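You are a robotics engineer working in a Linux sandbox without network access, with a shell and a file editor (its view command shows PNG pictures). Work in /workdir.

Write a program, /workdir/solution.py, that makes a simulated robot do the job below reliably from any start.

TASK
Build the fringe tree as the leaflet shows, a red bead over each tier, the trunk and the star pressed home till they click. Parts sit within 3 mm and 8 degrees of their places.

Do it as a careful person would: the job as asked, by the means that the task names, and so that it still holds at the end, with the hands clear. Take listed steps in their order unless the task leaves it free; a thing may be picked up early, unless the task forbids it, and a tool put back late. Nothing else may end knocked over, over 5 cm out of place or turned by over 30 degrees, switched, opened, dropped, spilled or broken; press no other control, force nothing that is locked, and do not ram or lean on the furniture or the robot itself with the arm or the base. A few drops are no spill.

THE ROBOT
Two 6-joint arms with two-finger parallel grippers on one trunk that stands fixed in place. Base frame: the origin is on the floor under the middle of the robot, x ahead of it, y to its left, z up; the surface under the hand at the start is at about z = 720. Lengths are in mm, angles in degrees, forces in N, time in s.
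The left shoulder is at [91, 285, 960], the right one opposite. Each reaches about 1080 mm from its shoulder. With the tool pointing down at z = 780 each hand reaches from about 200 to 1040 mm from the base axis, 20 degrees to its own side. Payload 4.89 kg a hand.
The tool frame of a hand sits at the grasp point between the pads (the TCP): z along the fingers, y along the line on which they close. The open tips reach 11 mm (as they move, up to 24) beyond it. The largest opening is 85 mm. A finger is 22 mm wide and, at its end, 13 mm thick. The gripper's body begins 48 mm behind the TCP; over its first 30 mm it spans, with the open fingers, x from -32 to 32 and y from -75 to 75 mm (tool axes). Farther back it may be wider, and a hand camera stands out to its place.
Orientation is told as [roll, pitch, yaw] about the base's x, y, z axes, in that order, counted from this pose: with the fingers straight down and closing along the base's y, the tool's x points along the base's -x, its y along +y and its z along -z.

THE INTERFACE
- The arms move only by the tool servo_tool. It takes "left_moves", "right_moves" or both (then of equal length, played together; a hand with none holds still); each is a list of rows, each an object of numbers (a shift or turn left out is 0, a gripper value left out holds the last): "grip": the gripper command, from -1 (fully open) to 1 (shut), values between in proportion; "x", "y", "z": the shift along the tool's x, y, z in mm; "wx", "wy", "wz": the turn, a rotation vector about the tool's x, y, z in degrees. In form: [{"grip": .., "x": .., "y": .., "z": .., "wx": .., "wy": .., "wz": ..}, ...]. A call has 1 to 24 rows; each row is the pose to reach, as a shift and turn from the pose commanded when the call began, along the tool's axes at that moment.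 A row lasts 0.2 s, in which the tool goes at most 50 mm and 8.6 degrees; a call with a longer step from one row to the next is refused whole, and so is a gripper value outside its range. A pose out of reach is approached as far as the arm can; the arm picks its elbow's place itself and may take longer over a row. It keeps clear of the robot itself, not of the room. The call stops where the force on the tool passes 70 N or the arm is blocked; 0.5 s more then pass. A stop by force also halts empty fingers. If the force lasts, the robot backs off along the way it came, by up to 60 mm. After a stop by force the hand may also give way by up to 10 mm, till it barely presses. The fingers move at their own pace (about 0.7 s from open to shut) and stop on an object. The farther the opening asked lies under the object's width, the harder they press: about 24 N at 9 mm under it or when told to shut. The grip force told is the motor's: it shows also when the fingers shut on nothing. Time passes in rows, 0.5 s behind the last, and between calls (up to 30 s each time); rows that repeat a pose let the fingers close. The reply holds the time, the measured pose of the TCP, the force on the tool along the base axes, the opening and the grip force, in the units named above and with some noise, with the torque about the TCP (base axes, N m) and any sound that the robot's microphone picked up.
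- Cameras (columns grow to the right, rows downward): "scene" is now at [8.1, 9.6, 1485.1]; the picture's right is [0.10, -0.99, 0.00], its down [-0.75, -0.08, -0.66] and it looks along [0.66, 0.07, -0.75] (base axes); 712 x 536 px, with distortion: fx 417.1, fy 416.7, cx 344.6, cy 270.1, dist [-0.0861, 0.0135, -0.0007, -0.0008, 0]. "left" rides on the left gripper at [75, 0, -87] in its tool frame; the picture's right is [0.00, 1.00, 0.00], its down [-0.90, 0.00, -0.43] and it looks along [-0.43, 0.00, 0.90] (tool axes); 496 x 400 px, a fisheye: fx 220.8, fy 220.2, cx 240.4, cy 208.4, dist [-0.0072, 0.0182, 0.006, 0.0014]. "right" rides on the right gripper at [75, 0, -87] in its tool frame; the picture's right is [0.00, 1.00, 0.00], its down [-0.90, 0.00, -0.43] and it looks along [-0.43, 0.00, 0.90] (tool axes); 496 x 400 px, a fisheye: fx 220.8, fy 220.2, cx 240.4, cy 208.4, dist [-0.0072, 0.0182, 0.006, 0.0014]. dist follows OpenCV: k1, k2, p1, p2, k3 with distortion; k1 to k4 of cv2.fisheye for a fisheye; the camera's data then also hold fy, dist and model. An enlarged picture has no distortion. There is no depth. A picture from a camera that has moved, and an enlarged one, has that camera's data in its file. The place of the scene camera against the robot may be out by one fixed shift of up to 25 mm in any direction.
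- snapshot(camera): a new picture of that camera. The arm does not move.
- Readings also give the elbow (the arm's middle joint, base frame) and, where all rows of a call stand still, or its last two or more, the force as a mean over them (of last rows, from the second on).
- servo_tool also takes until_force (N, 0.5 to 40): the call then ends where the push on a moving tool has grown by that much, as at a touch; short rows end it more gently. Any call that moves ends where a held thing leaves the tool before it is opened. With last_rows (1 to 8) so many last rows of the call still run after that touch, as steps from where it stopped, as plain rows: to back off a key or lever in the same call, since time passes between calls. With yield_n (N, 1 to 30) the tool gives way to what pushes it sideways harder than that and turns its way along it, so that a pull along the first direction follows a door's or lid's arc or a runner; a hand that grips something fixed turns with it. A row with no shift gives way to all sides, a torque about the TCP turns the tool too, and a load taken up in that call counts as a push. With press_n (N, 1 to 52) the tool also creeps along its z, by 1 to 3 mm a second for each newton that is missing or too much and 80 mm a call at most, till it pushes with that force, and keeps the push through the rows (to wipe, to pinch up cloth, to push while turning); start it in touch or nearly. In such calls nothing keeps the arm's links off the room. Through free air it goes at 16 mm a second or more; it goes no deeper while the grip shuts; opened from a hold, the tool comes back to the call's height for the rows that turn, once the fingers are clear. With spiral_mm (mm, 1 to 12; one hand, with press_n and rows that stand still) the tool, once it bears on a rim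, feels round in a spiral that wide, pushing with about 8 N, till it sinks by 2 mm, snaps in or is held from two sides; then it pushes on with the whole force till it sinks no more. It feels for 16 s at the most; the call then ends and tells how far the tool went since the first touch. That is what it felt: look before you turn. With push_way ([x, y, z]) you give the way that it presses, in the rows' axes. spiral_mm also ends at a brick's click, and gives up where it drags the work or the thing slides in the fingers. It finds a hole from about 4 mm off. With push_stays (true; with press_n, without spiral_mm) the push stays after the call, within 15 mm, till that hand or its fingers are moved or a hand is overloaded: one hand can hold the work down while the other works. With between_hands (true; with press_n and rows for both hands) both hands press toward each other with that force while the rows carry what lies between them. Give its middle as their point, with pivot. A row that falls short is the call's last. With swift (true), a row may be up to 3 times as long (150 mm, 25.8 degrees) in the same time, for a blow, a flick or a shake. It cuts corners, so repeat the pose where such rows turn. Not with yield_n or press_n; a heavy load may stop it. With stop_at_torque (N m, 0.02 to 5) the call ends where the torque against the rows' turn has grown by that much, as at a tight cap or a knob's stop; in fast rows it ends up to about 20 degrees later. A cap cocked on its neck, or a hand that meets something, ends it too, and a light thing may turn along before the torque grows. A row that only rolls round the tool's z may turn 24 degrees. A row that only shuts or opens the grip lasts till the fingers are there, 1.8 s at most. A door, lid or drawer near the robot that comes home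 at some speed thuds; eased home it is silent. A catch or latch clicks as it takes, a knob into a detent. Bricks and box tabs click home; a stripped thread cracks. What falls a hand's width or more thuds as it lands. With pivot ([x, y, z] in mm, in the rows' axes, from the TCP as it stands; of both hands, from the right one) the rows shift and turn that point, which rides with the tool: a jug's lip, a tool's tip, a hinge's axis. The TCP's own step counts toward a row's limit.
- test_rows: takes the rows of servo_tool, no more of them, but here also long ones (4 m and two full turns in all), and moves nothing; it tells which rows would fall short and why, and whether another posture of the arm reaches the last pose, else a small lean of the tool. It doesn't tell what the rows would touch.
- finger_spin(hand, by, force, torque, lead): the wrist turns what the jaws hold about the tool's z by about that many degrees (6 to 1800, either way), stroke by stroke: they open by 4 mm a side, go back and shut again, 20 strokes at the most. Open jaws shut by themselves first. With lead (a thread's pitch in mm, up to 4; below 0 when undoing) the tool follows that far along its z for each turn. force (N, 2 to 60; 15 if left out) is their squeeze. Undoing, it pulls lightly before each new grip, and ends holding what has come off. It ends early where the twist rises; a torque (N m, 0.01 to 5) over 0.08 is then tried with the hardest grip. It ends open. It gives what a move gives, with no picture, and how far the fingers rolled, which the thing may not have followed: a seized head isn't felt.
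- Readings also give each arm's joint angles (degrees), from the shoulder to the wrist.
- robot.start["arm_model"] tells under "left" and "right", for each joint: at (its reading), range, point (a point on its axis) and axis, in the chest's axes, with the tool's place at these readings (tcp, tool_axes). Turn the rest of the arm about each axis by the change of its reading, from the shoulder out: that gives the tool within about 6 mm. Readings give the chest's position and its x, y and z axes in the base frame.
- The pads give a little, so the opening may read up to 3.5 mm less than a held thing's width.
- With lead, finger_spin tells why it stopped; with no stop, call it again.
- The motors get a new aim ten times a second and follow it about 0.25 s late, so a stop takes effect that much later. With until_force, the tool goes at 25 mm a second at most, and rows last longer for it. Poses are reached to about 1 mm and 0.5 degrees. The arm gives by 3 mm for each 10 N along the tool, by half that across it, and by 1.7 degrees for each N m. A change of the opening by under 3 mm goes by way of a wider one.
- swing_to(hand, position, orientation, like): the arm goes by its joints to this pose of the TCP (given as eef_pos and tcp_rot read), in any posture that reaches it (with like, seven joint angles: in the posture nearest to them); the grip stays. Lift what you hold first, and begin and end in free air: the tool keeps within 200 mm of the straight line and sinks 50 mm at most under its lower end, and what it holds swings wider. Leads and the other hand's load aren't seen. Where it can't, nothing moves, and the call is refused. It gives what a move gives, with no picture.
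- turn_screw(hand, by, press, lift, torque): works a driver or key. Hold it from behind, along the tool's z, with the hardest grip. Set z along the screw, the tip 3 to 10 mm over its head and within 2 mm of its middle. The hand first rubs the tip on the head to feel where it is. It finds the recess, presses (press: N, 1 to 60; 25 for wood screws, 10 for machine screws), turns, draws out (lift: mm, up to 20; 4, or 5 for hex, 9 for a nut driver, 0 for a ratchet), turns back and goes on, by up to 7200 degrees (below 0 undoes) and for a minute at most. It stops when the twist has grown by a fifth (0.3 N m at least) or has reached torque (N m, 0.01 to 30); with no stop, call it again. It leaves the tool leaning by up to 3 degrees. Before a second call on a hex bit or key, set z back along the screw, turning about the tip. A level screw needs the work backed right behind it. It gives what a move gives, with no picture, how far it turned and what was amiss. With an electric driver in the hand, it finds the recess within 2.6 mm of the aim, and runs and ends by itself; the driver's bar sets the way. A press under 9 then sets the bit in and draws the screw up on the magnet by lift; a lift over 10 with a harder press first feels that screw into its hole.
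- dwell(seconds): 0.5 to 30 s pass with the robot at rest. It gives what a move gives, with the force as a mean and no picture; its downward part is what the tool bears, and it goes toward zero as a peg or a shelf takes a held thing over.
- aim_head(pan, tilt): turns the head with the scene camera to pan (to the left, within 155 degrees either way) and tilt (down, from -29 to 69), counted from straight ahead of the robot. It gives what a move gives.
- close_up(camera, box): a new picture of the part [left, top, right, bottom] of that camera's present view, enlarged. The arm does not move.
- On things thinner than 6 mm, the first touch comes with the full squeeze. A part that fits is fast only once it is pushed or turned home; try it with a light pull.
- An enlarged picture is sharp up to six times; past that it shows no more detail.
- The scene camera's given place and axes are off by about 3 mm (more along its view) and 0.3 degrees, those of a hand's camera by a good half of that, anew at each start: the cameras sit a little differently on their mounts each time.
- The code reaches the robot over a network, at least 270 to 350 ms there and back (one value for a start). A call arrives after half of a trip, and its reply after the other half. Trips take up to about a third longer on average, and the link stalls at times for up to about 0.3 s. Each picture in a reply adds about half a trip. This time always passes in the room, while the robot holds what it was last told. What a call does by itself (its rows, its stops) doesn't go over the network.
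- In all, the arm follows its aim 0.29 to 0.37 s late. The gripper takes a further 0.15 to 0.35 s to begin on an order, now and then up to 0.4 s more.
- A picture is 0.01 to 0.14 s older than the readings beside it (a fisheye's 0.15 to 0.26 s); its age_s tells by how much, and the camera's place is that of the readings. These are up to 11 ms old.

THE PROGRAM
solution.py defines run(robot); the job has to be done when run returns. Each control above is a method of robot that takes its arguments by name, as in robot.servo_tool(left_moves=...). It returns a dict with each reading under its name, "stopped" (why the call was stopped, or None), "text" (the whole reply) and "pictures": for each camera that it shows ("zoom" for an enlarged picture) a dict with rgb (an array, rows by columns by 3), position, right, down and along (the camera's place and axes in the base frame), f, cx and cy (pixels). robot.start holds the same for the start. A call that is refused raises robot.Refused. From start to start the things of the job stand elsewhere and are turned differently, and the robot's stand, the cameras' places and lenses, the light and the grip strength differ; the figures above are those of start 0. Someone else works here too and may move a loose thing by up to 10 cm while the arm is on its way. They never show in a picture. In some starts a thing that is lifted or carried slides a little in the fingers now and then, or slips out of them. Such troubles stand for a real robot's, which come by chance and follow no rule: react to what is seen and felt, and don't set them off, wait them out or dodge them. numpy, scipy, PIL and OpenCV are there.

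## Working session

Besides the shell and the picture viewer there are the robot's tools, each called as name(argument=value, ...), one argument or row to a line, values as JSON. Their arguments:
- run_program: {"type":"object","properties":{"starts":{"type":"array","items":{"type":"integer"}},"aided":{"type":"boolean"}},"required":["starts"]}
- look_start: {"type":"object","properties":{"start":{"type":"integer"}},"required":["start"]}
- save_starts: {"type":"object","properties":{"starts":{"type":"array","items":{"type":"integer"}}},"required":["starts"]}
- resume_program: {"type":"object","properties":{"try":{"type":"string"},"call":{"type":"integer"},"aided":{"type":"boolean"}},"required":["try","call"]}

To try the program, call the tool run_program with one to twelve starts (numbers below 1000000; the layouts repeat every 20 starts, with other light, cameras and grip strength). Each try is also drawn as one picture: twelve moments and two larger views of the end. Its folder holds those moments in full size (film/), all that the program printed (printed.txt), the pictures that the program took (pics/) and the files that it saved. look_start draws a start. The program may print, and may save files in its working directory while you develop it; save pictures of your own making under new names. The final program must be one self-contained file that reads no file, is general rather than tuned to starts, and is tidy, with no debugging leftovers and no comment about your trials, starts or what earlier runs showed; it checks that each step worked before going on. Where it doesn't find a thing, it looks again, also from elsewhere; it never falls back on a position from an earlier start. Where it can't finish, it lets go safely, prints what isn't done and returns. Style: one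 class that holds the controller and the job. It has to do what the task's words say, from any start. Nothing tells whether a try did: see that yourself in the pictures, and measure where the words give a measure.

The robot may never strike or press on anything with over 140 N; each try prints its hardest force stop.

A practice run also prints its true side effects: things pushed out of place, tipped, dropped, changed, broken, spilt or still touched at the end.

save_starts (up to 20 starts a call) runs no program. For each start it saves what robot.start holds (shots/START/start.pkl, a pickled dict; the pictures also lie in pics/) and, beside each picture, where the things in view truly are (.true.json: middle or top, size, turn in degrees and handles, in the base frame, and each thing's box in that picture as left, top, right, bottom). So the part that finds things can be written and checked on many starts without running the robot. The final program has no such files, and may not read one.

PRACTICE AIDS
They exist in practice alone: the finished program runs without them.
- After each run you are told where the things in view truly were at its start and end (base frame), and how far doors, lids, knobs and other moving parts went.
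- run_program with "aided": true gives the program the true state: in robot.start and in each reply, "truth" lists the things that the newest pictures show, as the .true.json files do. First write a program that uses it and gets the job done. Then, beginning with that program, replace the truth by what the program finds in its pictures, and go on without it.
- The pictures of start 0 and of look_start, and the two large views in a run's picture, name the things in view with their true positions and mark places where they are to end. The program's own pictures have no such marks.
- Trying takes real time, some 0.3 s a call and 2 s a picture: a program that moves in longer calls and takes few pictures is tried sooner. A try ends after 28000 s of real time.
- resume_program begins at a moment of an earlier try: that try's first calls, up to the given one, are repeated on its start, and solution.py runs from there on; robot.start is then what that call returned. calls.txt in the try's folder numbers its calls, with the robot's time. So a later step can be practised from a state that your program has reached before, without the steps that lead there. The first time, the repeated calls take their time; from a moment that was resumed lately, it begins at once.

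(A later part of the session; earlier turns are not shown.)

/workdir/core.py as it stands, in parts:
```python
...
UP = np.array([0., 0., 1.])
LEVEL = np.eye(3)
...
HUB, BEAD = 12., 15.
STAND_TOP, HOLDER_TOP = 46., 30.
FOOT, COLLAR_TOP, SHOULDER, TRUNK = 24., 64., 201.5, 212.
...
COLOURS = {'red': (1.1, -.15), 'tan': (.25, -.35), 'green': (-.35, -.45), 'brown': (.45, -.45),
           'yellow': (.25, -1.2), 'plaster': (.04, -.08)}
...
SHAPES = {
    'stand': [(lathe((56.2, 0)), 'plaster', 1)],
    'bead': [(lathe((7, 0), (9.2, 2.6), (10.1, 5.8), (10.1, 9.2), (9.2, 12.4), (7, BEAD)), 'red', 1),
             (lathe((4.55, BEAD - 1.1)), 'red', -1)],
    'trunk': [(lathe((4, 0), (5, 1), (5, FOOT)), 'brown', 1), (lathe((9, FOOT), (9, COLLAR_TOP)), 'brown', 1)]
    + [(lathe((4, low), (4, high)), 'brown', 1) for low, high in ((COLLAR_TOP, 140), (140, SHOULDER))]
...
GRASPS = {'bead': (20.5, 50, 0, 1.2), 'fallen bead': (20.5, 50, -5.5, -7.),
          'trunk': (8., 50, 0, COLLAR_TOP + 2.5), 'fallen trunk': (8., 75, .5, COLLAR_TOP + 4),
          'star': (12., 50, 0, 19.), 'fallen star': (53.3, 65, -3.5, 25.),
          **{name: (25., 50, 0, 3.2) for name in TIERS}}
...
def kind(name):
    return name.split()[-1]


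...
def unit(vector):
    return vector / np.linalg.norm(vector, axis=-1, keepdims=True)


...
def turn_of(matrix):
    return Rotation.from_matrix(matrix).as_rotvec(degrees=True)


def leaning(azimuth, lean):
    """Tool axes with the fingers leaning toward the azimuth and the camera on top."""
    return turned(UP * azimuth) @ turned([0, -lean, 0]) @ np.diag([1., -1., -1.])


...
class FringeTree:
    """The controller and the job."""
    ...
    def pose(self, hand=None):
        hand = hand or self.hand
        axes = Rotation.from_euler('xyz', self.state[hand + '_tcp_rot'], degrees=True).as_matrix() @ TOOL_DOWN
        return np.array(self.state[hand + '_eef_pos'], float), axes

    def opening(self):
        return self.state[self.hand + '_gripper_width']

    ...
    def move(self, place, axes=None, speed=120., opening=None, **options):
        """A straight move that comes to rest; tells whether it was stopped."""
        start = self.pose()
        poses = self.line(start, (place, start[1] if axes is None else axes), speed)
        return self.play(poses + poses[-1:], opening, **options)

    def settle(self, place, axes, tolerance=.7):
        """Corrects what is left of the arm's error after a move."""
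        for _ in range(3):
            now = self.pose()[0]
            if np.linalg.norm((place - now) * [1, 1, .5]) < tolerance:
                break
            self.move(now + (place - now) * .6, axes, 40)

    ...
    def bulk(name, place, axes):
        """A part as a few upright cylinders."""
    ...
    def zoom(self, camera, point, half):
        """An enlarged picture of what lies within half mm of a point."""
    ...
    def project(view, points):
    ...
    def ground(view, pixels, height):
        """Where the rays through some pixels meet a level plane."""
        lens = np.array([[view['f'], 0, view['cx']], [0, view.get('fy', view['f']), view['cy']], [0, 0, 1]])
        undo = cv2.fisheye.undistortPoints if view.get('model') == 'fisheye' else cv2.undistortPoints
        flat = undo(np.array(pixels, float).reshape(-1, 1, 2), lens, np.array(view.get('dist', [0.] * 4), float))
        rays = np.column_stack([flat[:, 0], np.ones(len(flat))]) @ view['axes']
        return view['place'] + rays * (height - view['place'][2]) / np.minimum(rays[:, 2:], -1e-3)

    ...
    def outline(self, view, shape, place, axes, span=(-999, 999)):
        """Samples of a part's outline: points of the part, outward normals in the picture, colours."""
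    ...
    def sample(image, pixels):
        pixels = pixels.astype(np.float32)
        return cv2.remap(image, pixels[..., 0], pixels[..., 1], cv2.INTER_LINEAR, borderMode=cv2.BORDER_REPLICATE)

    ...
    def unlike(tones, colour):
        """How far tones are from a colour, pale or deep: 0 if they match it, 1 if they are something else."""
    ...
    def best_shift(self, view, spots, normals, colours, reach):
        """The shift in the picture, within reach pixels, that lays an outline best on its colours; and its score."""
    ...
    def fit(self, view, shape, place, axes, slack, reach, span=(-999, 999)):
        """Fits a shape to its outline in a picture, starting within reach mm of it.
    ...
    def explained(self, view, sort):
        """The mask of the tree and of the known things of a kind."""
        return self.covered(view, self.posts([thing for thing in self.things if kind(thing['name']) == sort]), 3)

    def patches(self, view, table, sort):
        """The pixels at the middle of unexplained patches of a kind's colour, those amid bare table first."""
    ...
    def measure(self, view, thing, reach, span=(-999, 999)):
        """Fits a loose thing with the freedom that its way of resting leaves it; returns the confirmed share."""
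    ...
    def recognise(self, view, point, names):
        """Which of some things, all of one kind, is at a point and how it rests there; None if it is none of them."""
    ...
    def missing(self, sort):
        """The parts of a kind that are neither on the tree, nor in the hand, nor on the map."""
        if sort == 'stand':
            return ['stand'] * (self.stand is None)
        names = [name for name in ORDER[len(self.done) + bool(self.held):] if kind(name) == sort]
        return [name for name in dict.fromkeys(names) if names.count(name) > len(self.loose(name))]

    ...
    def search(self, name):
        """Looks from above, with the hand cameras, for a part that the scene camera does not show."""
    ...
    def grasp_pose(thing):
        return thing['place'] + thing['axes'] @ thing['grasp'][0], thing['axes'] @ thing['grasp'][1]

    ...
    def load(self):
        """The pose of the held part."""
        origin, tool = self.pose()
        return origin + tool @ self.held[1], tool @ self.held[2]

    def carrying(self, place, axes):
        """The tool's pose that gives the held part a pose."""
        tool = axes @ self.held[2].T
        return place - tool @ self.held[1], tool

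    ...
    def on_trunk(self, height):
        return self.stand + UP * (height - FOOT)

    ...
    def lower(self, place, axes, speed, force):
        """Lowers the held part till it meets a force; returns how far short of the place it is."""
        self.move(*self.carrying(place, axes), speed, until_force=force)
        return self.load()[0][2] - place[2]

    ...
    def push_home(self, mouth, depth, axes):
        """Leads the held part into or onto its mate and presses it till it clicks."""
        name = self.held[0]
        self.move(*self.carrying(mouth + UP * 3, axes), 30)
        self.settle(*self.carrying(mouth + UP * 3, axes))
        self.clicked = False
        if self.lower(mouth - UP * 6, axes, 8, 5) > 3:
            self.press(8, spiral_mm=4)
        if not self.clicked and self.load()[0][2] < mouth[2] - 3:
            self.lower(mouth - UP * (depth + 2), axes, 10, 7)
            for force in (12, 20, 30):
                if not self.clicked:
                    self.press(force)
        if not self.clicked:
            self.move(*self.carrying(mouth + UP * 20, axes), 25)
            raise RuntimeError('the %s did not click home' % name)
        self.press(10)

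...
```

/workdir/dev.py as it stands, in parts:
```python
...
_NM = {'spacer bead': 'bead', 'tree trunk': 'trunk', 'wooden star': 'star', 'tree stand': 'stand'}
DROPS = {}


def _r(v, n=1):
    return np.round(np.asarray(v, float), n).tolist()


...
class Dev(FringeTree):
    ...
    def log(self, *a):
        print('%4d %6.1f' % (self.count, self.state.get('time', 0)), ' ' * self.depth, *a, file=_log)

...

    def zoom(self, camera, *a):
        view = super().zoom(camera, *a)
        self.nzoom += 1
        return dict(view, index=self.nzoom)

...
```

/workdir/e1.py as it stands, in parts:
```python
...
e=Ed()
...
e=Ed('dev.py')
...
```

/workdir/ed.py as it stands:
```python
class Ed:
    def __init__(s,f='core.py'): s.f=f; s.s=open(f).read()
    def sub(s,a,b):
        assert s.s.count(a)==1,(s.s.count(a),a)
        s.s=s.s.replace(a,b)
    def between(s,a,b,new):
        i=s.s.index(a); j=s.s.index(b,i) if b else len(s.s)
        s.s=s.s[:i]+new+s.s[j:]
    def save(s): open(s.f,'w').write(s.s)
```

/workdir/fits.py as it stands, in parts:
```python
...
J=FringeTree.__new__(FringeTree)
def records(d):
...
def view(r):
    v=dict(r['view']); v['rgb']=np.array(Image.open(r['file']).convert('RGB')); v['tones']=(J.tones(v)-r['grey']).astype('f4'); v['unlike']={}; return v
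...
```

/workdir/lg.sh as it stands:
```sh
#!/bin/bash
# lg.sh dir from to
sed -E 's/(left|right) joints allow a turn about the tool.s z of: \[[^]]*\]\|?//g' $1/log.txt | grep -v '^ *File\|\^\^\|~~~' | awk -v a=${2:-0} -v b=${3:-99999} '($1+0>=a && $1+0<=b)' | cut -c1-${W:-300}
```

```bash
cd /workdir && cat > t_b.py <<'EOF'
import glob,re,numpy as np
rows=[]
for d in sorted(glob.glob('runs/01[689]_start*')):
    L=open(d+'/log.txt').read().split('\n')
    for i,l in enumerate(L):
        m=re.search(r'FIT \d+ inspect bead .* moved \[(.*?)\] turn \[(.*?)\]',l)
        slip='the bead slipped' in l
        if not m and not slip: continue
        k=i
        while k>0 and ' held [' not in L[k]: k-=1
        if 'servo' not in L[k-1]: continue
        w0=re.search(r'F \[(.*?)\] w ([\d.]+) ([\d.]+)',L[k-1])
        held=re.search(r'held \[(.*?)\]',L[k]).group(1)
        ws=[re.search(r' w ([\d.]+)',x).group(1) for x in L[k:i] if 'servo' in x]
        err=[re.search(r'ERR \[(.*?)\]',x).group(1) for x in L[k-8:k] if 'locate' in x and 'ERR' in x][-1:]
        mv=np.array(eval(m.group(1))) if m else np.array([99,0,0])
        rows.append((np.linalg.norm(mv),d[5:].replace('start',''),mv.tolist(),m and m.group(2),'held',held,'F',w0.group(1),'w',w0.group(2),w0.group(3),ws,err))
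rows.sort(key=lambda r:-r[0])
for r in rows[:26]: print(*r[1:])
print()
for r in rows[60::12]: print(*r[1:])
import collections
print(collections.Counter(r[1] for r in rows if r[0]>2.3))
EOF
python t_b.py
```

```text
018_22 [99, 0, 0] None held -11.8, 0.0, 25.5 F 0.1, -0.6, 1.0 w 19.3 20.9 ['0.2'] ['0.8, 0.3, 1.5']
018_22 [99, 0, 0] None held -12.1, -0.0, 24.6 F 1.3, 0.6, -0.1 w 19.2 20.9 ['0.1'] ['-0.6, -0.3, 1.5']
018_32 [99, 0, 0] None held 0.9, 0.0, 29.9 F 0.0, 0.2, -0.5 w 20.5 22.0 ['0.0'] ['-1.1, 0.0, 1.2']
016_25 [5.3, -0.4, -1.4] 0.2, -4.7, -0.0 held -10.8, 0.0, 24.9 F 0.5, -0.4, -0.2 w 19.8 43.9 ['19.8', '19.8'] ['0.7, -0.3, 1.0']
019_0 [4.1, -0.8, 0.7] -0.0, -1.2, -0.0 held -12.4, 0.0, 25.1 F 0.1, -0.3, -0.6 w 19.6 23.8 ['19.6'] ['-0.8, -0.4, 1.6']
018_29 [3.8, -0.5, -1.0] 0.2, -3.3, 0.0 held -11.8, -0.0, 26.0 F -0.3, -0.1, 0.6 w 19.6 42.3 ['19.6', '19.6'] ['-0.1, 1.0, 1.5']
018_30 [3.7, -0.4, -1.3] -0.0, -4.5, -0.0 held -11.6, -0.0, 25.0 F 0.4, -0.8, 0.1 w 19.7 34.8 ['19.7'] ['-0.4, -1.3, 1.6']
016_37 [-0.5, 0.1, 3.7] -0.1, 8.8, 0.0 held -11.9, 0.0, 26.0 F -0.3, -0.6, 1.2 w 19.4 29.3 ['19.4'] ['0.4, -0.2, 0.9']
018_34 [-3.7, -0.4, -0.2] 0.1, -1.8, 0.0 held -12.6, 0.0, 25.2 F 0.1, 0.4, 0.7 w 19.4 44.0 ['19.4', '19.4'] ['0.5, 0.3, 0.8']
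019_4 [3.2, 0.5, 0.6] -0.1, -0.4, -0.0 held -12.9, -0.0, 24.5 F 0.6, 0.0, -0.6 w 19.4 28.8 ['19.4'] ['1.2, -1.1, 1.4']
016_39 [-2.5, -1.1, 1.7] 0.6, -1.7, 0.0 held -12.1, 0.0, 25.0 F 0.9, -0.3, 0.4 w 19.5 23.8 ['19.5'] ['1.3, 0.6, 1.1']
016_25 [2.7, 0.0, -1.6] -0.2, -4.3, -0.0 held -12.0, 0.0, 25.0 F 0.5, -0.2, -0.2 w 19.6 44.0 ['19.6', '19.6'] ['0.3, -0.7, 1.1']
016_32 [-0.2, -0.6, 3.0] 0.2, -4.9, 0.0 held -12.0, 0.0, 24.7 F -1.1, 0.4, 0.9 w 19.6 22.0 ['19.6'] ['-0.7, -0.1, 1.2']
016_26 [2.8, 0.2, 1.2] -0.2, -1.8, -0.0 held -12.1, -0.0, 25.3 F -0.6, 0.2, 0.1 w 19.6 37.7 ['19.6'] ['-0.1, -0.8, 1.4']
019_0 [2.1, -0.5, 1.9] 0.1, -6.5, -0.0 held -11.5, 0.0, 25.2 F -0.2, -0.9, 0.0 w 19.3 23.7 ['19.3'] ['-1.3, 0.4, 1.6']
019_13 [2.4, 0.5, 1.3] -0.3, -2.1, -0.0 held -11.3, 0.0, 24.4 F -0.7, -0.1, -0.2 w 19.7 25.2 ['19.7'] ['-0.5, -0.2, 1.3']
018_32 [0.2, -0.4, 2.6] 0.1, -4.7, 0.0 held -13.5, 0.0, 25.5 F -0.4, 0.0, -1.0 w 20.9 21.4 ['20.9'] ['-1.2, 1.0, 1.1']
016_32 [-0.2, -0.8, 2.5] 0.1, -0.2, 0.0 held -11.9, -0.0, 25.0 F -1.0, -0.1, 0.3 w 19.2 21.5 ['19.2'] ['-0.1, 0.5, 1.2']
019_0 [0.2, -0.7, 2.5] 0.1, -4.2, 0.0 held -12.0, -0.0, 25.0 F 0.6, -0.5, -0.2 w 20.6 23.7 ['20.6'] ['-1.1, 1.0, 1.5']
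018_29 [2.5, -0.5, 0.1] 0.2, -0.5, 0.0 held -11.4, -0.0, 23.5 F 0.0, 0.5, -1.0 w 19.2 41.5 ['19.2'] ['-0.4, 1.4, 1.6']
016_32 [-1.3, -0.3, 2.1] 0.0, -0.4, -0.0 held -11.4, 0.0, 25.2 F -0.1, -0.4, 0.0 w 20.4 21.4 ['20.4'] ['0.1, 0.2, 1.2']
018_32 [1.3, -0.8, 1.9] 0.5, -2.2, 0.0 held -12.7, -0.0, 25.0 F 0.2, -0.1, -0.3 w 19.6 21.4 ['19.6'] ['0.2, -0.0, 1.1']
018_31 [2.3, 0.3, -0.4] -0.1, -3.2, -0.0 held -12.4, -0.0, 25.3 F 0.5, -0.6, 0.5 w 19.4 34.3 ['19.4'] ['-0.7, -0.1, 0.9']
016_39 [-0.7, 0.2, 2.2] 0.1, 0.4, -0.0 held -11.5, 0.0, 24.5 F 0.8, 0.3, -0.3 w 19.1 23.5 ['19.1'] ['0.5, 0.8, 1.2']
018_12 [2.2, 0.0, 0.5] -0.1, -3.6, -0.0 held -11.6, 0.0, 24.8 F -0.2, 0.0, 1.5 w 19.7 29.6 ['19.2'] ['0.3, -0.7, 1.0']
019_19 [2.2, -0.1, 0.4] 0.0, -1.6, 0.0 held -12.9, 0.0, 25.2 F -0.3, 0.3, -0.1 w 19.0 43.9 ['19.0'] ['-0.1, -0.4, 0.7']

019_0 [1.1, -0.7, 0.1] 0.1, -2.2, 0.0 held -12.2, 0.0, 25.4 F 0.1, 0.2, 0.5 w 19.0 23.6 ['19.0'] ['-1.1, 0.9, 1.6']
018_30 [1.1, 0.1, -0.5] -0.1, -3.3, 0.0 held -12.3, 0.0, 24.9 F -0.4, -0.3, 0.2 w 19.1 34.6 ['19.1'] ['0.1, -0.6, 1.4']
016_25 [-0.1, 0.1, 1.1] 0.2, 0.6, -0.0 held -12.8, -0.0, 25.0 F 1.2, 0.3, 0.5 w 19.2 43.9 ['19.2'] ['0.4, -0.2, 1.1']
019_1 [0.0, 0.8, 0.7] 0.0, -2.5, 0.0 held -11.7, -0.0, 25.3 F -0.5, -1.4, -0.4 w 19.3 40.5 ['19.3'] ['-0.1, -1.2, 1.3']
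018_30 [0.9, -0.2, 0.1] -0.0, -2.6, 0.0 held -12.1, -0.0, 25.0 F 0.2, 0.2, -0.1 w 20.9 35.3 ['20.9'] ['-0.1, -1.2, 1.5']
016_23 [-0.2, 0.7, 0.3] -0.1, 1.5, -0.0 held -11.8, 0.0, 24.3 F 0.3, -0.2, -0.6 w 20.4 45.3 ['20.4'] ['0.2, -0.3, 1.2']
019_7 [0.5, 0.3, 0.3] 0.0, -2.0, 0.0 held -11.7, -0.0, 24.9 F 0.5, 0.7, -0.1 w 19.4 37.9 ['19.4'] ['-0.5, 0.1, 1.3']
016_24 [0.3, 0.3, 0.2] -0.1, -2.5, 0.0 held -11.6, 0.0, 25.1 F -0.1, 1.2, -0.3 w 20.8 23.9 ['20.8'] ['-0.3, 0.1, 1.4']
Counter({'018_32': 3, '019_0': 3, '016_32': 3, '018_22': 2, '016_25': 2, '018_29': 2, '016_39': 2, '018_30': 1, '016_37': 1, '018_34': 1, '019_4': 1, '016_26': 1, '019_13': 1, '018_31': 1})
```

```bash
cd /workdir && W=230 ./lg.sh runs/019_start7 0 24 | grep -v servo | head -30; grep "REC star" runs/019_start1/log.txt | cut -c1-220; grep -A14 "REC star" runs/019_start{0,6}/log.txt | grep "REC star\|FIT.*star\|gap" | cut -c1-200 | tail -24
```

```text
   0    0.0  prepare
   3   10.8      aim_head {'pan': 0, 'tilt': 49} 
   3   10.8   survey
   5   10.8    REC stand scene [766.0, -332.0] -> None 0.5s 0.08 #1 stand ERR [212.1, -261.2, 8.7] tilt 0/0
   6   10.8    REC stand scene [543.0, -20.0] -> None 0.4s 0.01 #2 stand ERR [-61.8, 16.6, -0.1] tilt 0/0
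   7   10.8    REC stand scene [395.0, -581.0] -> None 0.3s 0.00 #3 stand ERR [-208.9, -551.5, 0.0] tilt 0/0
   8   10.8    REC stand scene [590.0, 634.0] -> None 0.4s 0.12 #4 stand ERR [-1.0, 667.6, 33.5] tilt 0/0
   9   10.8    REC tier scene [475.0, -301.0] -> smallest tier 1.9s 0.98 #5 smallest tier ERR [-7.1, 13.8, 0.5] tilt 0/0; 0.50 #6 small tier 
  10   10.8    REC tier scene [539.0, -173.0] -> medium tier 1.1s 1.00 #11 medium tier ERR [-6.0, 12.0, -0.0] tilt 0/0; 0.50 #13 largest tier 
  11   10.8    REC tier scene [668.0, 393.0] -> small tier 0.5s 0.99 #14 small tier ERR [-4.4, 6.7, -0.0] tilt 0/0; 0.50 #16 largest tier 
  12   10.8    REC tier scene [616.0, 191.0] -> large tier 0.5s 0.98 #17 large tier ERR [-5.8, 8.5, -0.0] tilt 0/0; 0.51 #18 largest tier 
  13   10.8    REC tier scene [809.0, -126.0] -> largest tier 0.3s 0.86 #19 largest tier ERR [-9.0, 10.5, -0.0] tilt 0/0
  14   10.8    REC bead scene [451.0, 2.0] -> bead 0.1s 0.98 #20 bead ERR [-5.0, 10.7, 0.5] tilt 0/0
  15   10.8    REC bead scene [466.0, 123.0] -> fallen bead 0.4s 1.00 #22 fallen bead ERR [-6.6, 9.5, 3.1] tilt 90/0; 0.75 #21 bead 
  16   10.8    REC bead scene [505.0, 168.0] -> bead 0.1s 0.88 #27 bead ERR [-4.9, 8.9, 0.5] tilt 0/0
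  17   10.8    REC bead scene [680.0, 313.0] -> bead 0.0s 0.96 #28 bead ERR [-6.0, 6.8, 0.5] tilt 0/0
  18   10.8    REC bead scene [728.0, 271.0] -> bead 0.1s 0.87 #29 bead ERR [-6.5, 6.5, 0.5] tilt 0/0
  19   10.8    REC star scene [707.0, -323.0] -> star 0.6s 0.90 #34 star ERR [-9.6, 13.0, 0.5] tilt 0/0
  20   10.8    REC trunk scene [766.0, -332.0] -> trunk 0.2s 0.90 #35 trunk ERR [-10.4, 13.4, -0.0] tilt 0/0
  20   10.8   things smallest(497, -309) medium(564, -178) small(693, 408) large(637, 193) largest(841, -128) bead(460, 0) bead(474, 123) bead(517, 171) bead(696, 319) bead(746, 277) star(675, -311) trunk(752, -328) stand None
  20   10.8   !! prepare RuntimeError('no stand is to be seen')
  20   10.8  prepare
  21   29.6      aim_head {'pan': 12, 'tilt': 49} 
  21   29.6   survey
  23   29.6    REC stand scene [551.0, 11.0] -> stand 0.4s 1.00 #36 stand ERR [3.6, 10.7, -13.3] tilt 0/0
  24   29.6    REC tier scene [479.0, -292.0] -> smallest tier 1.4s 0.97 #37 smallest tier ERR [-7.4, 14.5, 0.5] tilt 0/0; 0.50 #39 medium tier 
  17   10.9    REC star scene [605.0, -292.0] -> star 0.4s 0.93 #27 star ERR [3.7, 13.1, 0.5] tilt 0/0
  51   73.0    REC star scene [601.0, -311.0] -> star 0.5s 0.94 #63 star ERR [-0.3, -2.9, 1.3] tilt 0/0
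 398  846.4    REC star scene [580.0, -212.0] -> star 2.0s 0.77 #168 star ERR [-23.7, 5.4, 31.3] tilt 0/0; 0.39 #175 fallen star 
runs/019_start0/log.txt:  16   10.1    REC star scene [767.0, -232.0] -> star 0.5s 0.91 #29 star ERR [-17.2, -4.3, 0.5] tilt 0/0
runs/019_start0/log.txt:  52   80.2    REC star scene [786.0, -231.0] -> star 0.5s 0.91 #81 star ERR [1.7, -2.8, 1.6] tilt 0/0
runs/019_start0/log.txt-  54   80.2    ->  medium tier [452.2, -22.5, 749.1] right az 80 gap 58
runs/019_start0/log.txt-  54   80.2    ->  largest tier [714.6, 33.2, 757.1] right az 50 gap 54
runs/019_start0/log.txt-  54   80.2    ->  large tier [725.3, 222.8, 753.1] left az -50 gap 29
runs/019_start0/log.txt-  54   80.2    ->  bead [560.6, 281.6, 721.2] left az -80 gap 34
runs/019_start0/log.txt-  54   80.2    ->  bead [435.7, 298.6, 721.1] left az -150 gap 29
runs/019_start6/log.txt:  17   10.6    REC star scene [678.0, -257.0] -> star 0.6s 0.87 #30 star ERR [-5.5, -5.6, 0.5] tilt 0/0
runs/019_start6/log.txt:  51   74.1    REC star scene [686.0, -253.0] -> star 0.5s 0.87 #72 star ERR [2.6, -1.3, 1.3] tilt 0/0
runs/019_start6/log.txt-  52   74.1    ->  smallest tier [676.0, -138.1, 741.8] right az 70 gap 19
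runs/019_start6/log.txt-  52   74.1    ->  medium tier [480.8, -153.8, 748.8] right az 80 gap 64
runs/019_start6/log.txt-  52   74.1    ->  largest tier [723.8, -13.2, 756.8] right az 70 gap 37
runs/019_start6/log.txt-  52   74.1    ->  bead [461.6, 128.4, 720.9] left az -90 gap 34
runs/019_start6/log.txt-  52   74.1    ->  bead [342.2, 63.0, 720.8] left az -120 gap 31
```

```bash
cd /workdir && python fits.py 019_7:2,36 && python - <<'EOF'
from fits import *
R={r['n']:r for r in records('runs/019_start7')}
for n in (2,36):
    r=R[n]; v=view(r); a=r['args']; print(a)
    t=r['truth']; p=np.array(t['centre'],float)+[0,0,23]
    for off in ([0,0,0],[30,0,0],[70,0,0],[-70,0,0],[90,0,0]):
        px=J.project(v,(p+off)[None])[0].astype(int); print(off,px,np.round(v['tones'][px[1]-2:px[1]+3,px[0]-2:px[0]+3].mean((0,1)),2))
    pts,nr,col=J.outline(v,SHAPES['stand'],a[0],a[1]); sp=J.project(v,a[0]+pts@a[1].T); sc=v['f']/np.linalg.norm(a[0]-v['place'])
    for reach in (75,90,110): print(reach,sc,J.best_shift(v,sp,nr,col,reach*sc))
EOF
```

```text
(array([542.59459437, -20.32309552, 766.        ]), array([[1., 0., 0.],
       [0., 1., 0.],
       [0., 0., 1.]]), (40, 40, 20, 0.2, 0.2, 0.01), 75, (-999, 999))
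[0, 0, 0] [375 152] [-0.03 -0.02  5.54]
[30, 0, 0] [373 110] [-0.03  0.    5.55]
[70, 0, 0] [372  56] [ 0.01 -0.01  5.  ]
[-70, 0, 0] [377 259] [ 0.35 -0.26  5.21]
[90, 0, 0] [371  30] [ 0.01 -0.01  4.98]
75 1.9598137286337947 (array([ -3.26635621, -94.72433022]), np.float64(0.04987934295281474))
90 1.9598137286337947 (array([ -3.91962746, -74.47292169]), np.float64(0.05998459346724226))
110 1.9598137286337947 (array([ -4.79065578, -95.81311562]), np.float64(0.06025683044836462))
(array([550.86488863,  10.62377727, 766.        ]), array([[1., 0., 0.],
       [0., 1., 0.],
       [0., 0., 1.]]), (40, 40, 20, 0.2, 0.2, 0.01), 75, (-999, 999))
[0, 0, 0] [448 178] [-0.03 -0.02  5.54]
[30, 0, 0] [453 135] [-0.03 -0.    5.54]
[70, 0, 0] [459  81] [ 0.01 -0.01  5.  ]
[-70, 0, 0] [436 285] [ 0.34 -0.26  5.21]
[90, 0, 0] [462  55] [ 0.01 -0.01  4.98]
75 1.9365952430177749 (array([ 64.55317477, -54.87019855]), np.float64(0.10080210721023286))
90 1.9365952430177749 (array([ 65.84423826, -54.2246668 ]), np.float64(0.11012858611913719))
110 1.9365952430177749 (array([ 66.27459276, -52.07289431]), np.float64(0.12648430046101583))
```

View /tmp/a.png

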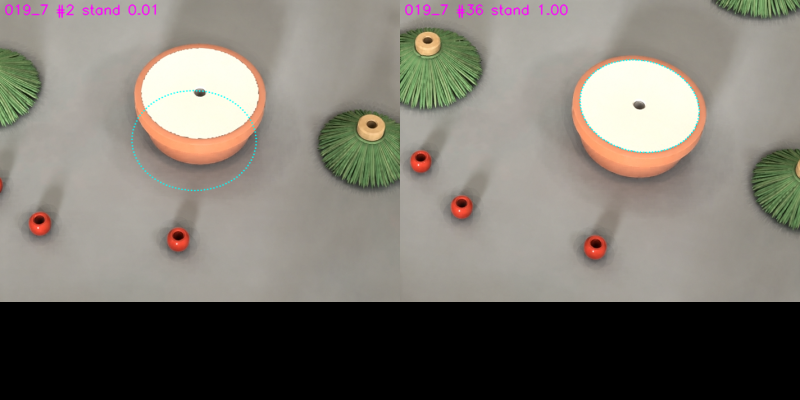

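```bash
cd /workdir && python - <<'EOF'
from fits import *
R={r['n']:r for r in records('runs/019_start7')}
r=R[2]; v=view(r); a=r['args']; print(r['out'][0],r['out'][2], J.fit(v,SHAPES['stand'],*a)[::2])
t=r['truth']; print(t['centre'])
u=J.unlike(v['tones'],np.array(COLOURS['plaster']))
pts,nr,col=J.outline(v,SHAPES['stand'],a[0],a[1]); sp=J.project(v,a[0]+pts@a[1].T)
print(sp.mean(0),np.ptp(sp,axis=0))
cv2.imwrite('/tmp/a.png',np.hstack([v['rgb'][...,::-1],np.dstack([u*255]*3).astype('u1')]))
# all first recognitions of the stand
out=[]
for d in sorted(glob.glob('runs/01[4-9]_start*')):
    for r in records(d):
        if r.get('caller')=='recognise' and r['name']=='stand' and r['err'] is not None and np.linalg.norm(r['args'][0][:2]-r['truth']['centre'][:2])<100:
            v=view(r); a=r['args']; pts,nr,col=J.outline(v,SHAPES['stand'],a[0],a[1]); sp=J.project(v,a[0]+pts@a[1].T); sc=v['f']/np.linalg.norm(a[0]-v['place'])
            away=unit((a[0]-v['place'])*[1,1,0]); e=r['out'][0]-a[0]
            px=J.project(v,(r['out'][0]+[25,0,0])[None])[0].astype(int); tone=v['tones'][px[1]-2:px[1]+3,px[0]-2:px[0]+3].mean((0,1))
            out.append((round(J.best_shift(v,sp,nr,col,75*sc)[1],2),d[5:],round(r['out'][2],2),round(e@away),round(np.cross(e,away)[2]),np.round(tone-[0,0,np.median(v['tones'][...,2])],2).tolist()))
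for o in sorted(out)[:14]+sorted(out)[14::6]: print(*o)
EOF
```

```text
[542.20994734 -13.3963481  765.86704174] 0.00909090909090909 (array([542.20994734, -13.3963481 , 765.86704174]), 0.00909090909090909)
[604.0, -30.0, 743.0]
[358.5814125  249.53634209] [220.95496816 178.13385474]
0.05 019_start7 0.01 -1 -7 [-0.03, -0.02, 0.46]
0.1 016_start39 0.64 51 14 [0.03, -0.04, 0.6]
0.1 019_start7 1.0 57 29 [-0.03, -0.01, 0.46]
0.12 019_start19 1.0 60 4 [0.02, -0.03, 0.56]
0.14 016_start20 0.35 50 17 [0.04, -0.06, 0.36]
0.14 016_start38 0.97 52 14 [0.02, -0.03, 0.67]
0.15 016_start20 0.38 54 3 [0.04, -0.06, 0.35]
0.16 016_start20 0.35 50 15 [0.04, -0.06, 0.36]
0.16 016_start20 0.39 51 18 [0.04, -0.06, 0.35]
0.16 019_start17 1.0 66 10 [0.03, -0.04, 0.49]
0.17 015_start19 0.95 45 -32 [0.02, -0.02, 0.54]
0.17 016_start20 0.34 51 5 [0.04, -0.06, 0.36]
0.17 016_start26 0.93 54 2 [0.02, -0.03, 0.6]
0.17 016_start37 0.77 49 17 [0.04, -0.04, 0.51]
0.17 018_start20 1.0 69 5 [0.04, -0.06, 0.37]
0.18 018_start29 1.0 63 8 [0.03, -0.04, 0.56]
0.2 015_start5 0.93 55 -2 [0.05, -0.07, 0.48]
0.2 019_start4 1.0 57 -3 [0.02, -0.04, 0.48]
0.21 018_start32 1.0 60 -12 [0.04, -0.04, 0.47]
0.22 016_start36 0.99 47 24 [0.03, -0.04, 0.52]
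```

View /tmp/a.png

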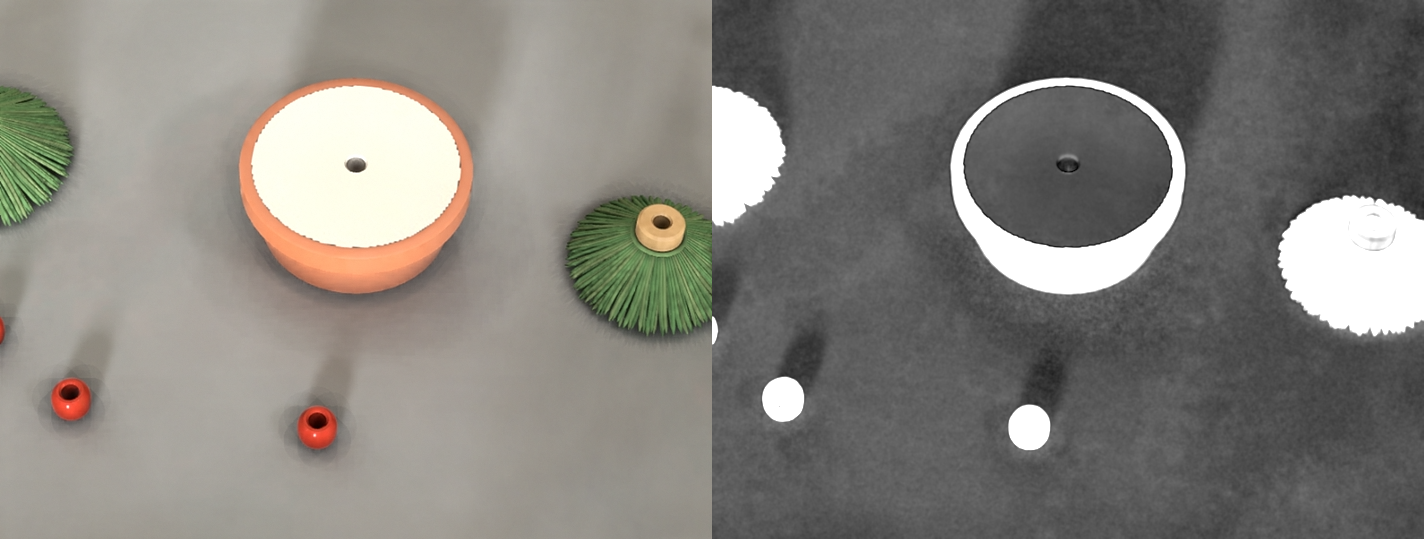

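```bash
cd /workdir && cp core.py core_v3.py && cat > e1.py <<'EOF'
from ed import Ed
e=Ed()
e.between('''# The patch of colour that gives''','''# How a thing may rest''','''# The patch of colour that gives a kind of thing away: its ranges of red, of blue and of radius, its height on the
# thing and how far it is in front of the axis, how far it may be off that point, and the half size of the thing.
Patch = collections.namedtuple('Patch', 'reds blues radii height front reach half')
PATCHES = {'stand': Patch((.25, .62), (-.8, -.1), (7, 26), -21, 57, 50, 120),
           'tier': Patch((-2, -.14), (-2, -.14), (8, 75), -12, 0, 35, 95),
           'bead': Patch((.62, 3), (-.45, 2), (5.5, 13), 7.5, 0, 10, 30),
           'star': Patch((0, .45), (-3, -.75), (4.5, 22), 31, 0, 15, 55),
           'trunk': Patch((.25, .62), (-.8, -.1), (5.5, 14), 44, 0, 25, 175)}

''')
e.sub("import itertools\n","import collections\nimport itertools\n")
e.sub("middle, reach = PATCHES[kind(name)][3:5]","middle, reach = PATCHES[kind(name)].height, PATCHES[kind(name)].reach")
e.sub("PATCHES[kind(names[0])][4]","PATCHES[kind(names[0])].reach")
e.sub("""LYING = [('fallen bead', 90, 10.1, 24), ('fallen trunk', 92, 11, 5), ('fallen star', 92, 8, 12)]
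PROPPED = [('star', 4, HOLDER_TOP + 3, 12), ('fallen star', 92, HOLDER_TOP + 8, 12), ('fallen star', 60, 8, 12),
""","""LYING = [('fallen bead', 90, 10.1, 24), ('fallen trunk', 92, 11, 5), ('fallen star', 92, 8, 12), ('star', 0, 0, 24)]
PROPPED = [('star', 4, HOLDER_TOP + 3, 12), ('star', 72, 13, 12),
           ('fallen star', 92, HOLDER_TOP + 8, 12), ('fallen star', 60, 8, 12),
""")
e.between('''        for sort in PATCHES:
            for pixel in self.patches''','''    def still_there''','''        for sort, patch in PATCHES.items():
            for pixel in self.patches(view, table, sort):
                if self.missing(sort) and not self.explained(view, sort)[pixel[::-1]]:
                    point = self.ground(view, [pixel], self.table + 25)[0]
                    point += unit((point - view['place']) * [1, 1, 0]) * patch.front
                    near = self.zoom(view['camera'], point, patch.half)
                    thing = self.recognise(near, point, self.missing(sort) + ['fallen ' + sort])
                    if thing and thing['name'] == 'fallen bead':
                        middle = thing['place'] + thing['axes'][:, 2] * BEAD / 2
                        thing.update(name='bead', place=middle - UP * 10, axes=LEVEL)
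                    if thing and sort == 'stand':
                        self.stand = thing['place']
                    elif thing:
                        self.things.append(thing)
        trunk, star = ([thing['place'] for thing in self.things if thing['name'] == name] for name in ('trunk', 'star'))
        if trunk and star:
            self.holder = np.linspace(trunk[0], star[0], 3)
        elif star and len(self.holder) and kind(self.source['name']) != 'star':
            self.holder = self.holder + star[0] - self.holder[-1]

''')
e.between('''        foot, best, wanted = self.on_trunk(0), None, .5''','''    # ------------------------------------------------------------------ calibration''','''        foot = self.on_trunk(0)
        for offsets, reach in (([0], 8), ([-70, 0, 70], 45)):
            view = self.zoom('scene', self.on_trunk(100), 125 + offsets[-1] + reach)
            fits = [self.fit(view, shape, foot + [x, y, 0], LEVEL, (60, 60, .01, .01, .01, .01), reach)
                    for x, y in itertools.product(offsets, offsets)]
            place, _, share = max(fits, key=lambda fit: fit[2])
            if share > .58:
                self.stand = place + UP * FOOT if np.linalg.norm(place - foot) > 6 else self.stand
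                return

''')
e.sub('''        elif fallen:
            frames = [leaning(90 - 90 * side''','''        elif name == 'fallen bead':
            frames = [axes.T @ leaning(azimuth, lean) for azimuth in range(0, 360, 20) for lean in (18, 50)]
            holds = [(frame, UP * BEAD / 2 + frame[:, 2] * 4) for frame in frames]
        elif fallen:
            frames = [leaning(90 - 90 * side''')
e.between('''        Whether a bead stands or lies shows only''','''    @staticmethod
    def framing''','''        A part that proves in the first look to rest otherwise than the map has it is mapped anew.
        """
        name, reach = thing['name'], 30 if first else 6
        size, centre = self.framing(name)
        anchor = thing['place'] + thing['axes'][:, 2] * PATCHES[kind(name)].height
        view = self.zoom(self.hand, thing['place'] + thing['axes'][:, 2] * centre, size + reach)
        share = self.measure(view, thing, reach, (FOOT, 138) if name == 'trunk' else (-999, 999))
        lost = share < (.55 if first else .42)
        if first and (lost or name == 'bead' and share < .85):
            point = anchor if lost else thing['place'] + UP * centre
            seen = self.recognise(view, point, [name, kind(name), 'fallen ' + kind(name)])
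            if seen and (lost or seen['name'] != name):
                self.things.append(seen)
                raise RuntimeError('the %s rests otherwise than it seemed to' % kind(name))
        if lost:
            raise RuntimeError('the %s is not where it was' % name)
        return self.grasp_pose(thing)

''')
e.sub('''        if not width - 4.5 < self.opening() < width + 2.5:
''','''        if not least_width(name) < self.opening() < width + 2.5:
''')
e.sub("self.opening() < GRASPS[self.held[0]][0] - 5:","self.opening() < least_width(self.held[0]):")
e.sub('''def stack_top(parts):''','''def least_width(name):
    """The least opening at which the fingers may still hold a part."""
    return (BEAD if name == 'fallen bead' else GRASPS[name][0]) - 4.5


def stack_top(parts):''')
e.sub('''        rise = {'trunk': FOOT + 6, 'star': 16}.get(name, 0)
        if rise:
            self.move(origin + UP * rise, tool, 25)
''','''        self.draw_out()

    def draw_out(self):
        """Lifts the held part out of its holder, and takes it out from under the tree's fringe."""
        origin, tool = self.pose()
        away = (self.load()[0] - self.stand) * [1, 1, 0]
        overlap = max(radius + 85 - np.linalg.norm([x, y] - self.stand[:2])
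                      for x, y, radius, _ in self.bulk(self.held[0], *self.load()))
        if self.held[0] in ('trunk', 'star'):
            self.move(origin + UP * (FOOT + 6 if self.held[0] == 'trunk' else 16), tool, 25)
        elif overlap > 0 and len(self.done) > 1:
            self.move(origin + UP * 4 + unit(away) * (overlap + 5), tool, 25, until_force=5)
''')
e.sub('''        self.move(*self.carrying(mouth + UP * 3, axes), 30)
        self.settle(*self.carrying(mouth + UP * 3, axes))
        self.clicked = False
''','''        self.clicked = False
        if self.lower(mouth + UP * 3, axes, 25, 5) < 2.5:
            self.settle(*self.carrying(mouth + UP * 3, axes))
''')
e.save()
EOF
python e1.py; cat > t_st.py <<'EOF'
from fits import *
import random
out=[];out2=[]
random.seed(1)
for d in sorted(glob.glob('runs/01[4-9]_start*')):
    R=records(d); ft=[r for r in R if r.get('caller')=='find_tree' and r['file'] and r['out'][2]>.6]
    for r in R:
        if r.get('caller')=='recognise' and r['name']=='stand' and r['err'] is not None and np.linalg.norm(r['args'][0][:2]-r['truth']['centre'][:2])<100:
            v=view(r); a=r['args']; p=a[0]+unit((a[0]-v['place'])*[1,1,0])*57
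            pts,nr,col=J.outline(v,SHAPES['stand'],p,a[1]); sp=J.project(v,p+pts@a[1].T); sc=v['f']/np.linalg.norm(p-v['place'])
            f=J.fit(v,SHAPES['stand'],p,a[1],(40,40,20,.2,.2,.01),50)
            out.append((round(f[2],2),round(J.best_shift(v,sp,nr,col,50*sc)[1],2),d[5:],np.round(f[0]-p).tolist()))
    for r in ft[:1]+random.sample(ft,min(2,len(ft))):
        v=view(r); a=r['args']; an=random.uniform(0,6.28); foot=r['out'][0]+random.uniform(20,100)*np.array([np.cos(an),np.sin(an),0]); sh=r['shape']
        fits=[J.fit(v,sh,foot+[x,y,0],LEVEL,a[2],45) for x in (-70,0,70) for y in (-70,0,70)]
        b=max(fits,key=lambda f:f[2]); o=J.fit(v,sh,foot,LEVEL,a[2],115)
        out2.append((round(float(np.linalg.norm(b[0]-r['out'][0])),1),round(b[2],2),round(float(np.linalg.norm(o[0]-r['out'][0])),1),d[5:],r['n']))
print(len(out),sorted(out)[:5]); print(sorted(out,key=lambda o:o[1])[:4])
print(len(out2),sorted(out2)[::-1][:6],'min share',sorted(o[1] for o in out2)[:5],'old bad',sum(o[2]>5 for o in out2))
EOF
python t_st.py
```

```text
49 [(1.0, np.float64(0.39), '016_start20', [14.0, -11.0, -22.0]), (1.0, np.float64(0.4), '016_start20', [14.0, -10.0, -22.0]), (1.0, np.float64(0.55), '019_start7', [-0.0, -29.0, -13.0]), (1.0, np.float64(0.56), '018_start20', [13.0, -1.0, -23.0]), (1.0, np.float64(0.56), '018_start27', [13.0, -5.0, -22.0])]
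[(1.0, np.float64(0.39), '016_start20', [14.0, -11.0, -22.0]), (1.0, np.float64(0.4), '016_start20', [14.0, -10.0, -22.0]), (1.0, np.float64(0.55), '019_start7', [-0.0, -29.0, -13.0]), (1.0, np.float64(0.56), '018_start20', [13.0, -1.0, -23.0])]
123 [(0.3, 0.76, 0.1, '018_start22', 103), (0.2, 0.83, 0.0, '018_start29', 92), (0.2, 0.75, 0.0, '019_start13', 123), (0.1, 0.77, 0.0, '016_start37', 107), (0.1, 0.77, 0.0, '016_start25', 133), (0.1, 0.76, 0.0, '016_start24', 76)] min share [0.67, 0.68, 0.69, 0.7, 0.71] old bad 0
```

```bash
cd /workdir && cat > e1.py <<'EOF'
from ed import Ed
old=open('core_v3.py').read()
i=old.index('        foot, best, wanted = self.on_trunk(0), None, .5'); j=old.index('    # ------------------------------------------------------------------ calibration')
e=Ed()
e.between('''        foot = self.on_trunk(0)
        for offsets, reach''','''    # ------------------------------------------------------------------ calibration''',old[i:j])
e.sub("        if self.lower(mouth - UP * 6, axes, 8, 5) > 3:\n","        if self.lower(mouth - UP * 6, axes, 8, 5) > 3 and not self.clicked:\n")
e.save()
e=Ed('dev.py')
e.sub('''    def zoom(self, camera, *a):''','''    def draw_out(self):
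        if self.held[0] == 'bead' and PEEK:
            view = self.zoom(self.hand, self.load()[0] + UP * 7, 22)
            p, ax, share = FringeTree.fit(self, view, SHAPES['bead'], *self.load(), (4, .5, 1.5, .5, 5, .01), 7)
            self.log('CLOSED', _r(self.load()[1].T @ (p - self.load()[0])), _r(turn_of(self.load()[1].T @ ax)), round(share, 2))
        super().draw_out()

    def zoom(self, camera, *a):''')
e.sub("DROPS = {}\n","DROPS = {}\nPEEK = False\n")
e.save()
EOF
python e1.py; (cat core.py dev.py; echo "PEEK = True") > solution.py; python -m pyflakes core.py; (python t_mc.py 0 & python t_mc.py 1; wait) | sort -n
```

```text
0 True [(0), (0)] r23 r64 l25 l30 l28 r38 l21 l31 l33 r56 l33 r31
1 True [(0), (0)] r28 r33 l26 l45 l27 r55 l26 l53 l33 r29 l29 r31
2 True [(0), (0)] r33 r71 l33 r21 l18 r54 r33 l44 l33 r56 l33 r31
3 True [(0), (0)] r33 r37 l33 l32 l19 r29 l32 r37 l33 r56 l29 r31
4 True [(0), (0)] r28 r44 l27 l25 r10 r23 l33 l25 r33 l35 l33 r31
5 True [(0), (0)] r27 r46 l26 l33 l33 r56 l28 l33 l29 r56 l33 r31
6 True [(0), (0)] r39 r46 l33 l62 l33 r63 l33 l37 l30 r12 l33 r31
7 True [(0), (0)] r27 r68 l32 l29 l33 r42 l32 l30 l33 r56 l31 r31
8 True [(0), (0)] r33 r71 l33 l53 l33 r30 r33 l31 l33 r56 r33 r31
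9 True [(0), (0)] r39 r47 r29 l33 l30 r28 l27 l33 l28 r56 l33 r31
10 True [(0), (0)] r39 r64 r28 r29 l33 r57 r33 l37 r28 r28 r33 r31
11 True [(0), (0)] r24 r35 r33 l25 l30 r63 r31 l29 l33 r56 l28 r31
12 True [(0), (0)] r27 r34 l33 l66 l32 r63 r33 l58 l33 r34 FAIL bead r31
13 True [(0), (0)] r28 r37 r30 l31 l33 r33 l33 l27 l33 r24 l30 r31
14 True [(0), (0)] r33 r42 r33 l43 l18 r32 l29 l38 r33 r56 l33 r31
15 True [(0), (0)] r38 r57 l33 l36 l17 r40 r32 l32 l33 r44 l33 r31
16 True [(0), (0)] r39 r68 r33 l35 r14 l31 l33 l51 l33 r56 l33 r31
17 True [(0), (0)] r33 r29 r31 l59 l33 r62 r33 l43 l33 r56 l27 r31
18 True [(0), (0)] r28 r71 l28 l46 l32 r56 r16 l30 r32 r56 l33 r31
19 True [(0), (0)] r28 r59 r26 l44 l30 r63 l17 l36 l33 r32 l33 r31
python3.13: No module named pyflakes
```

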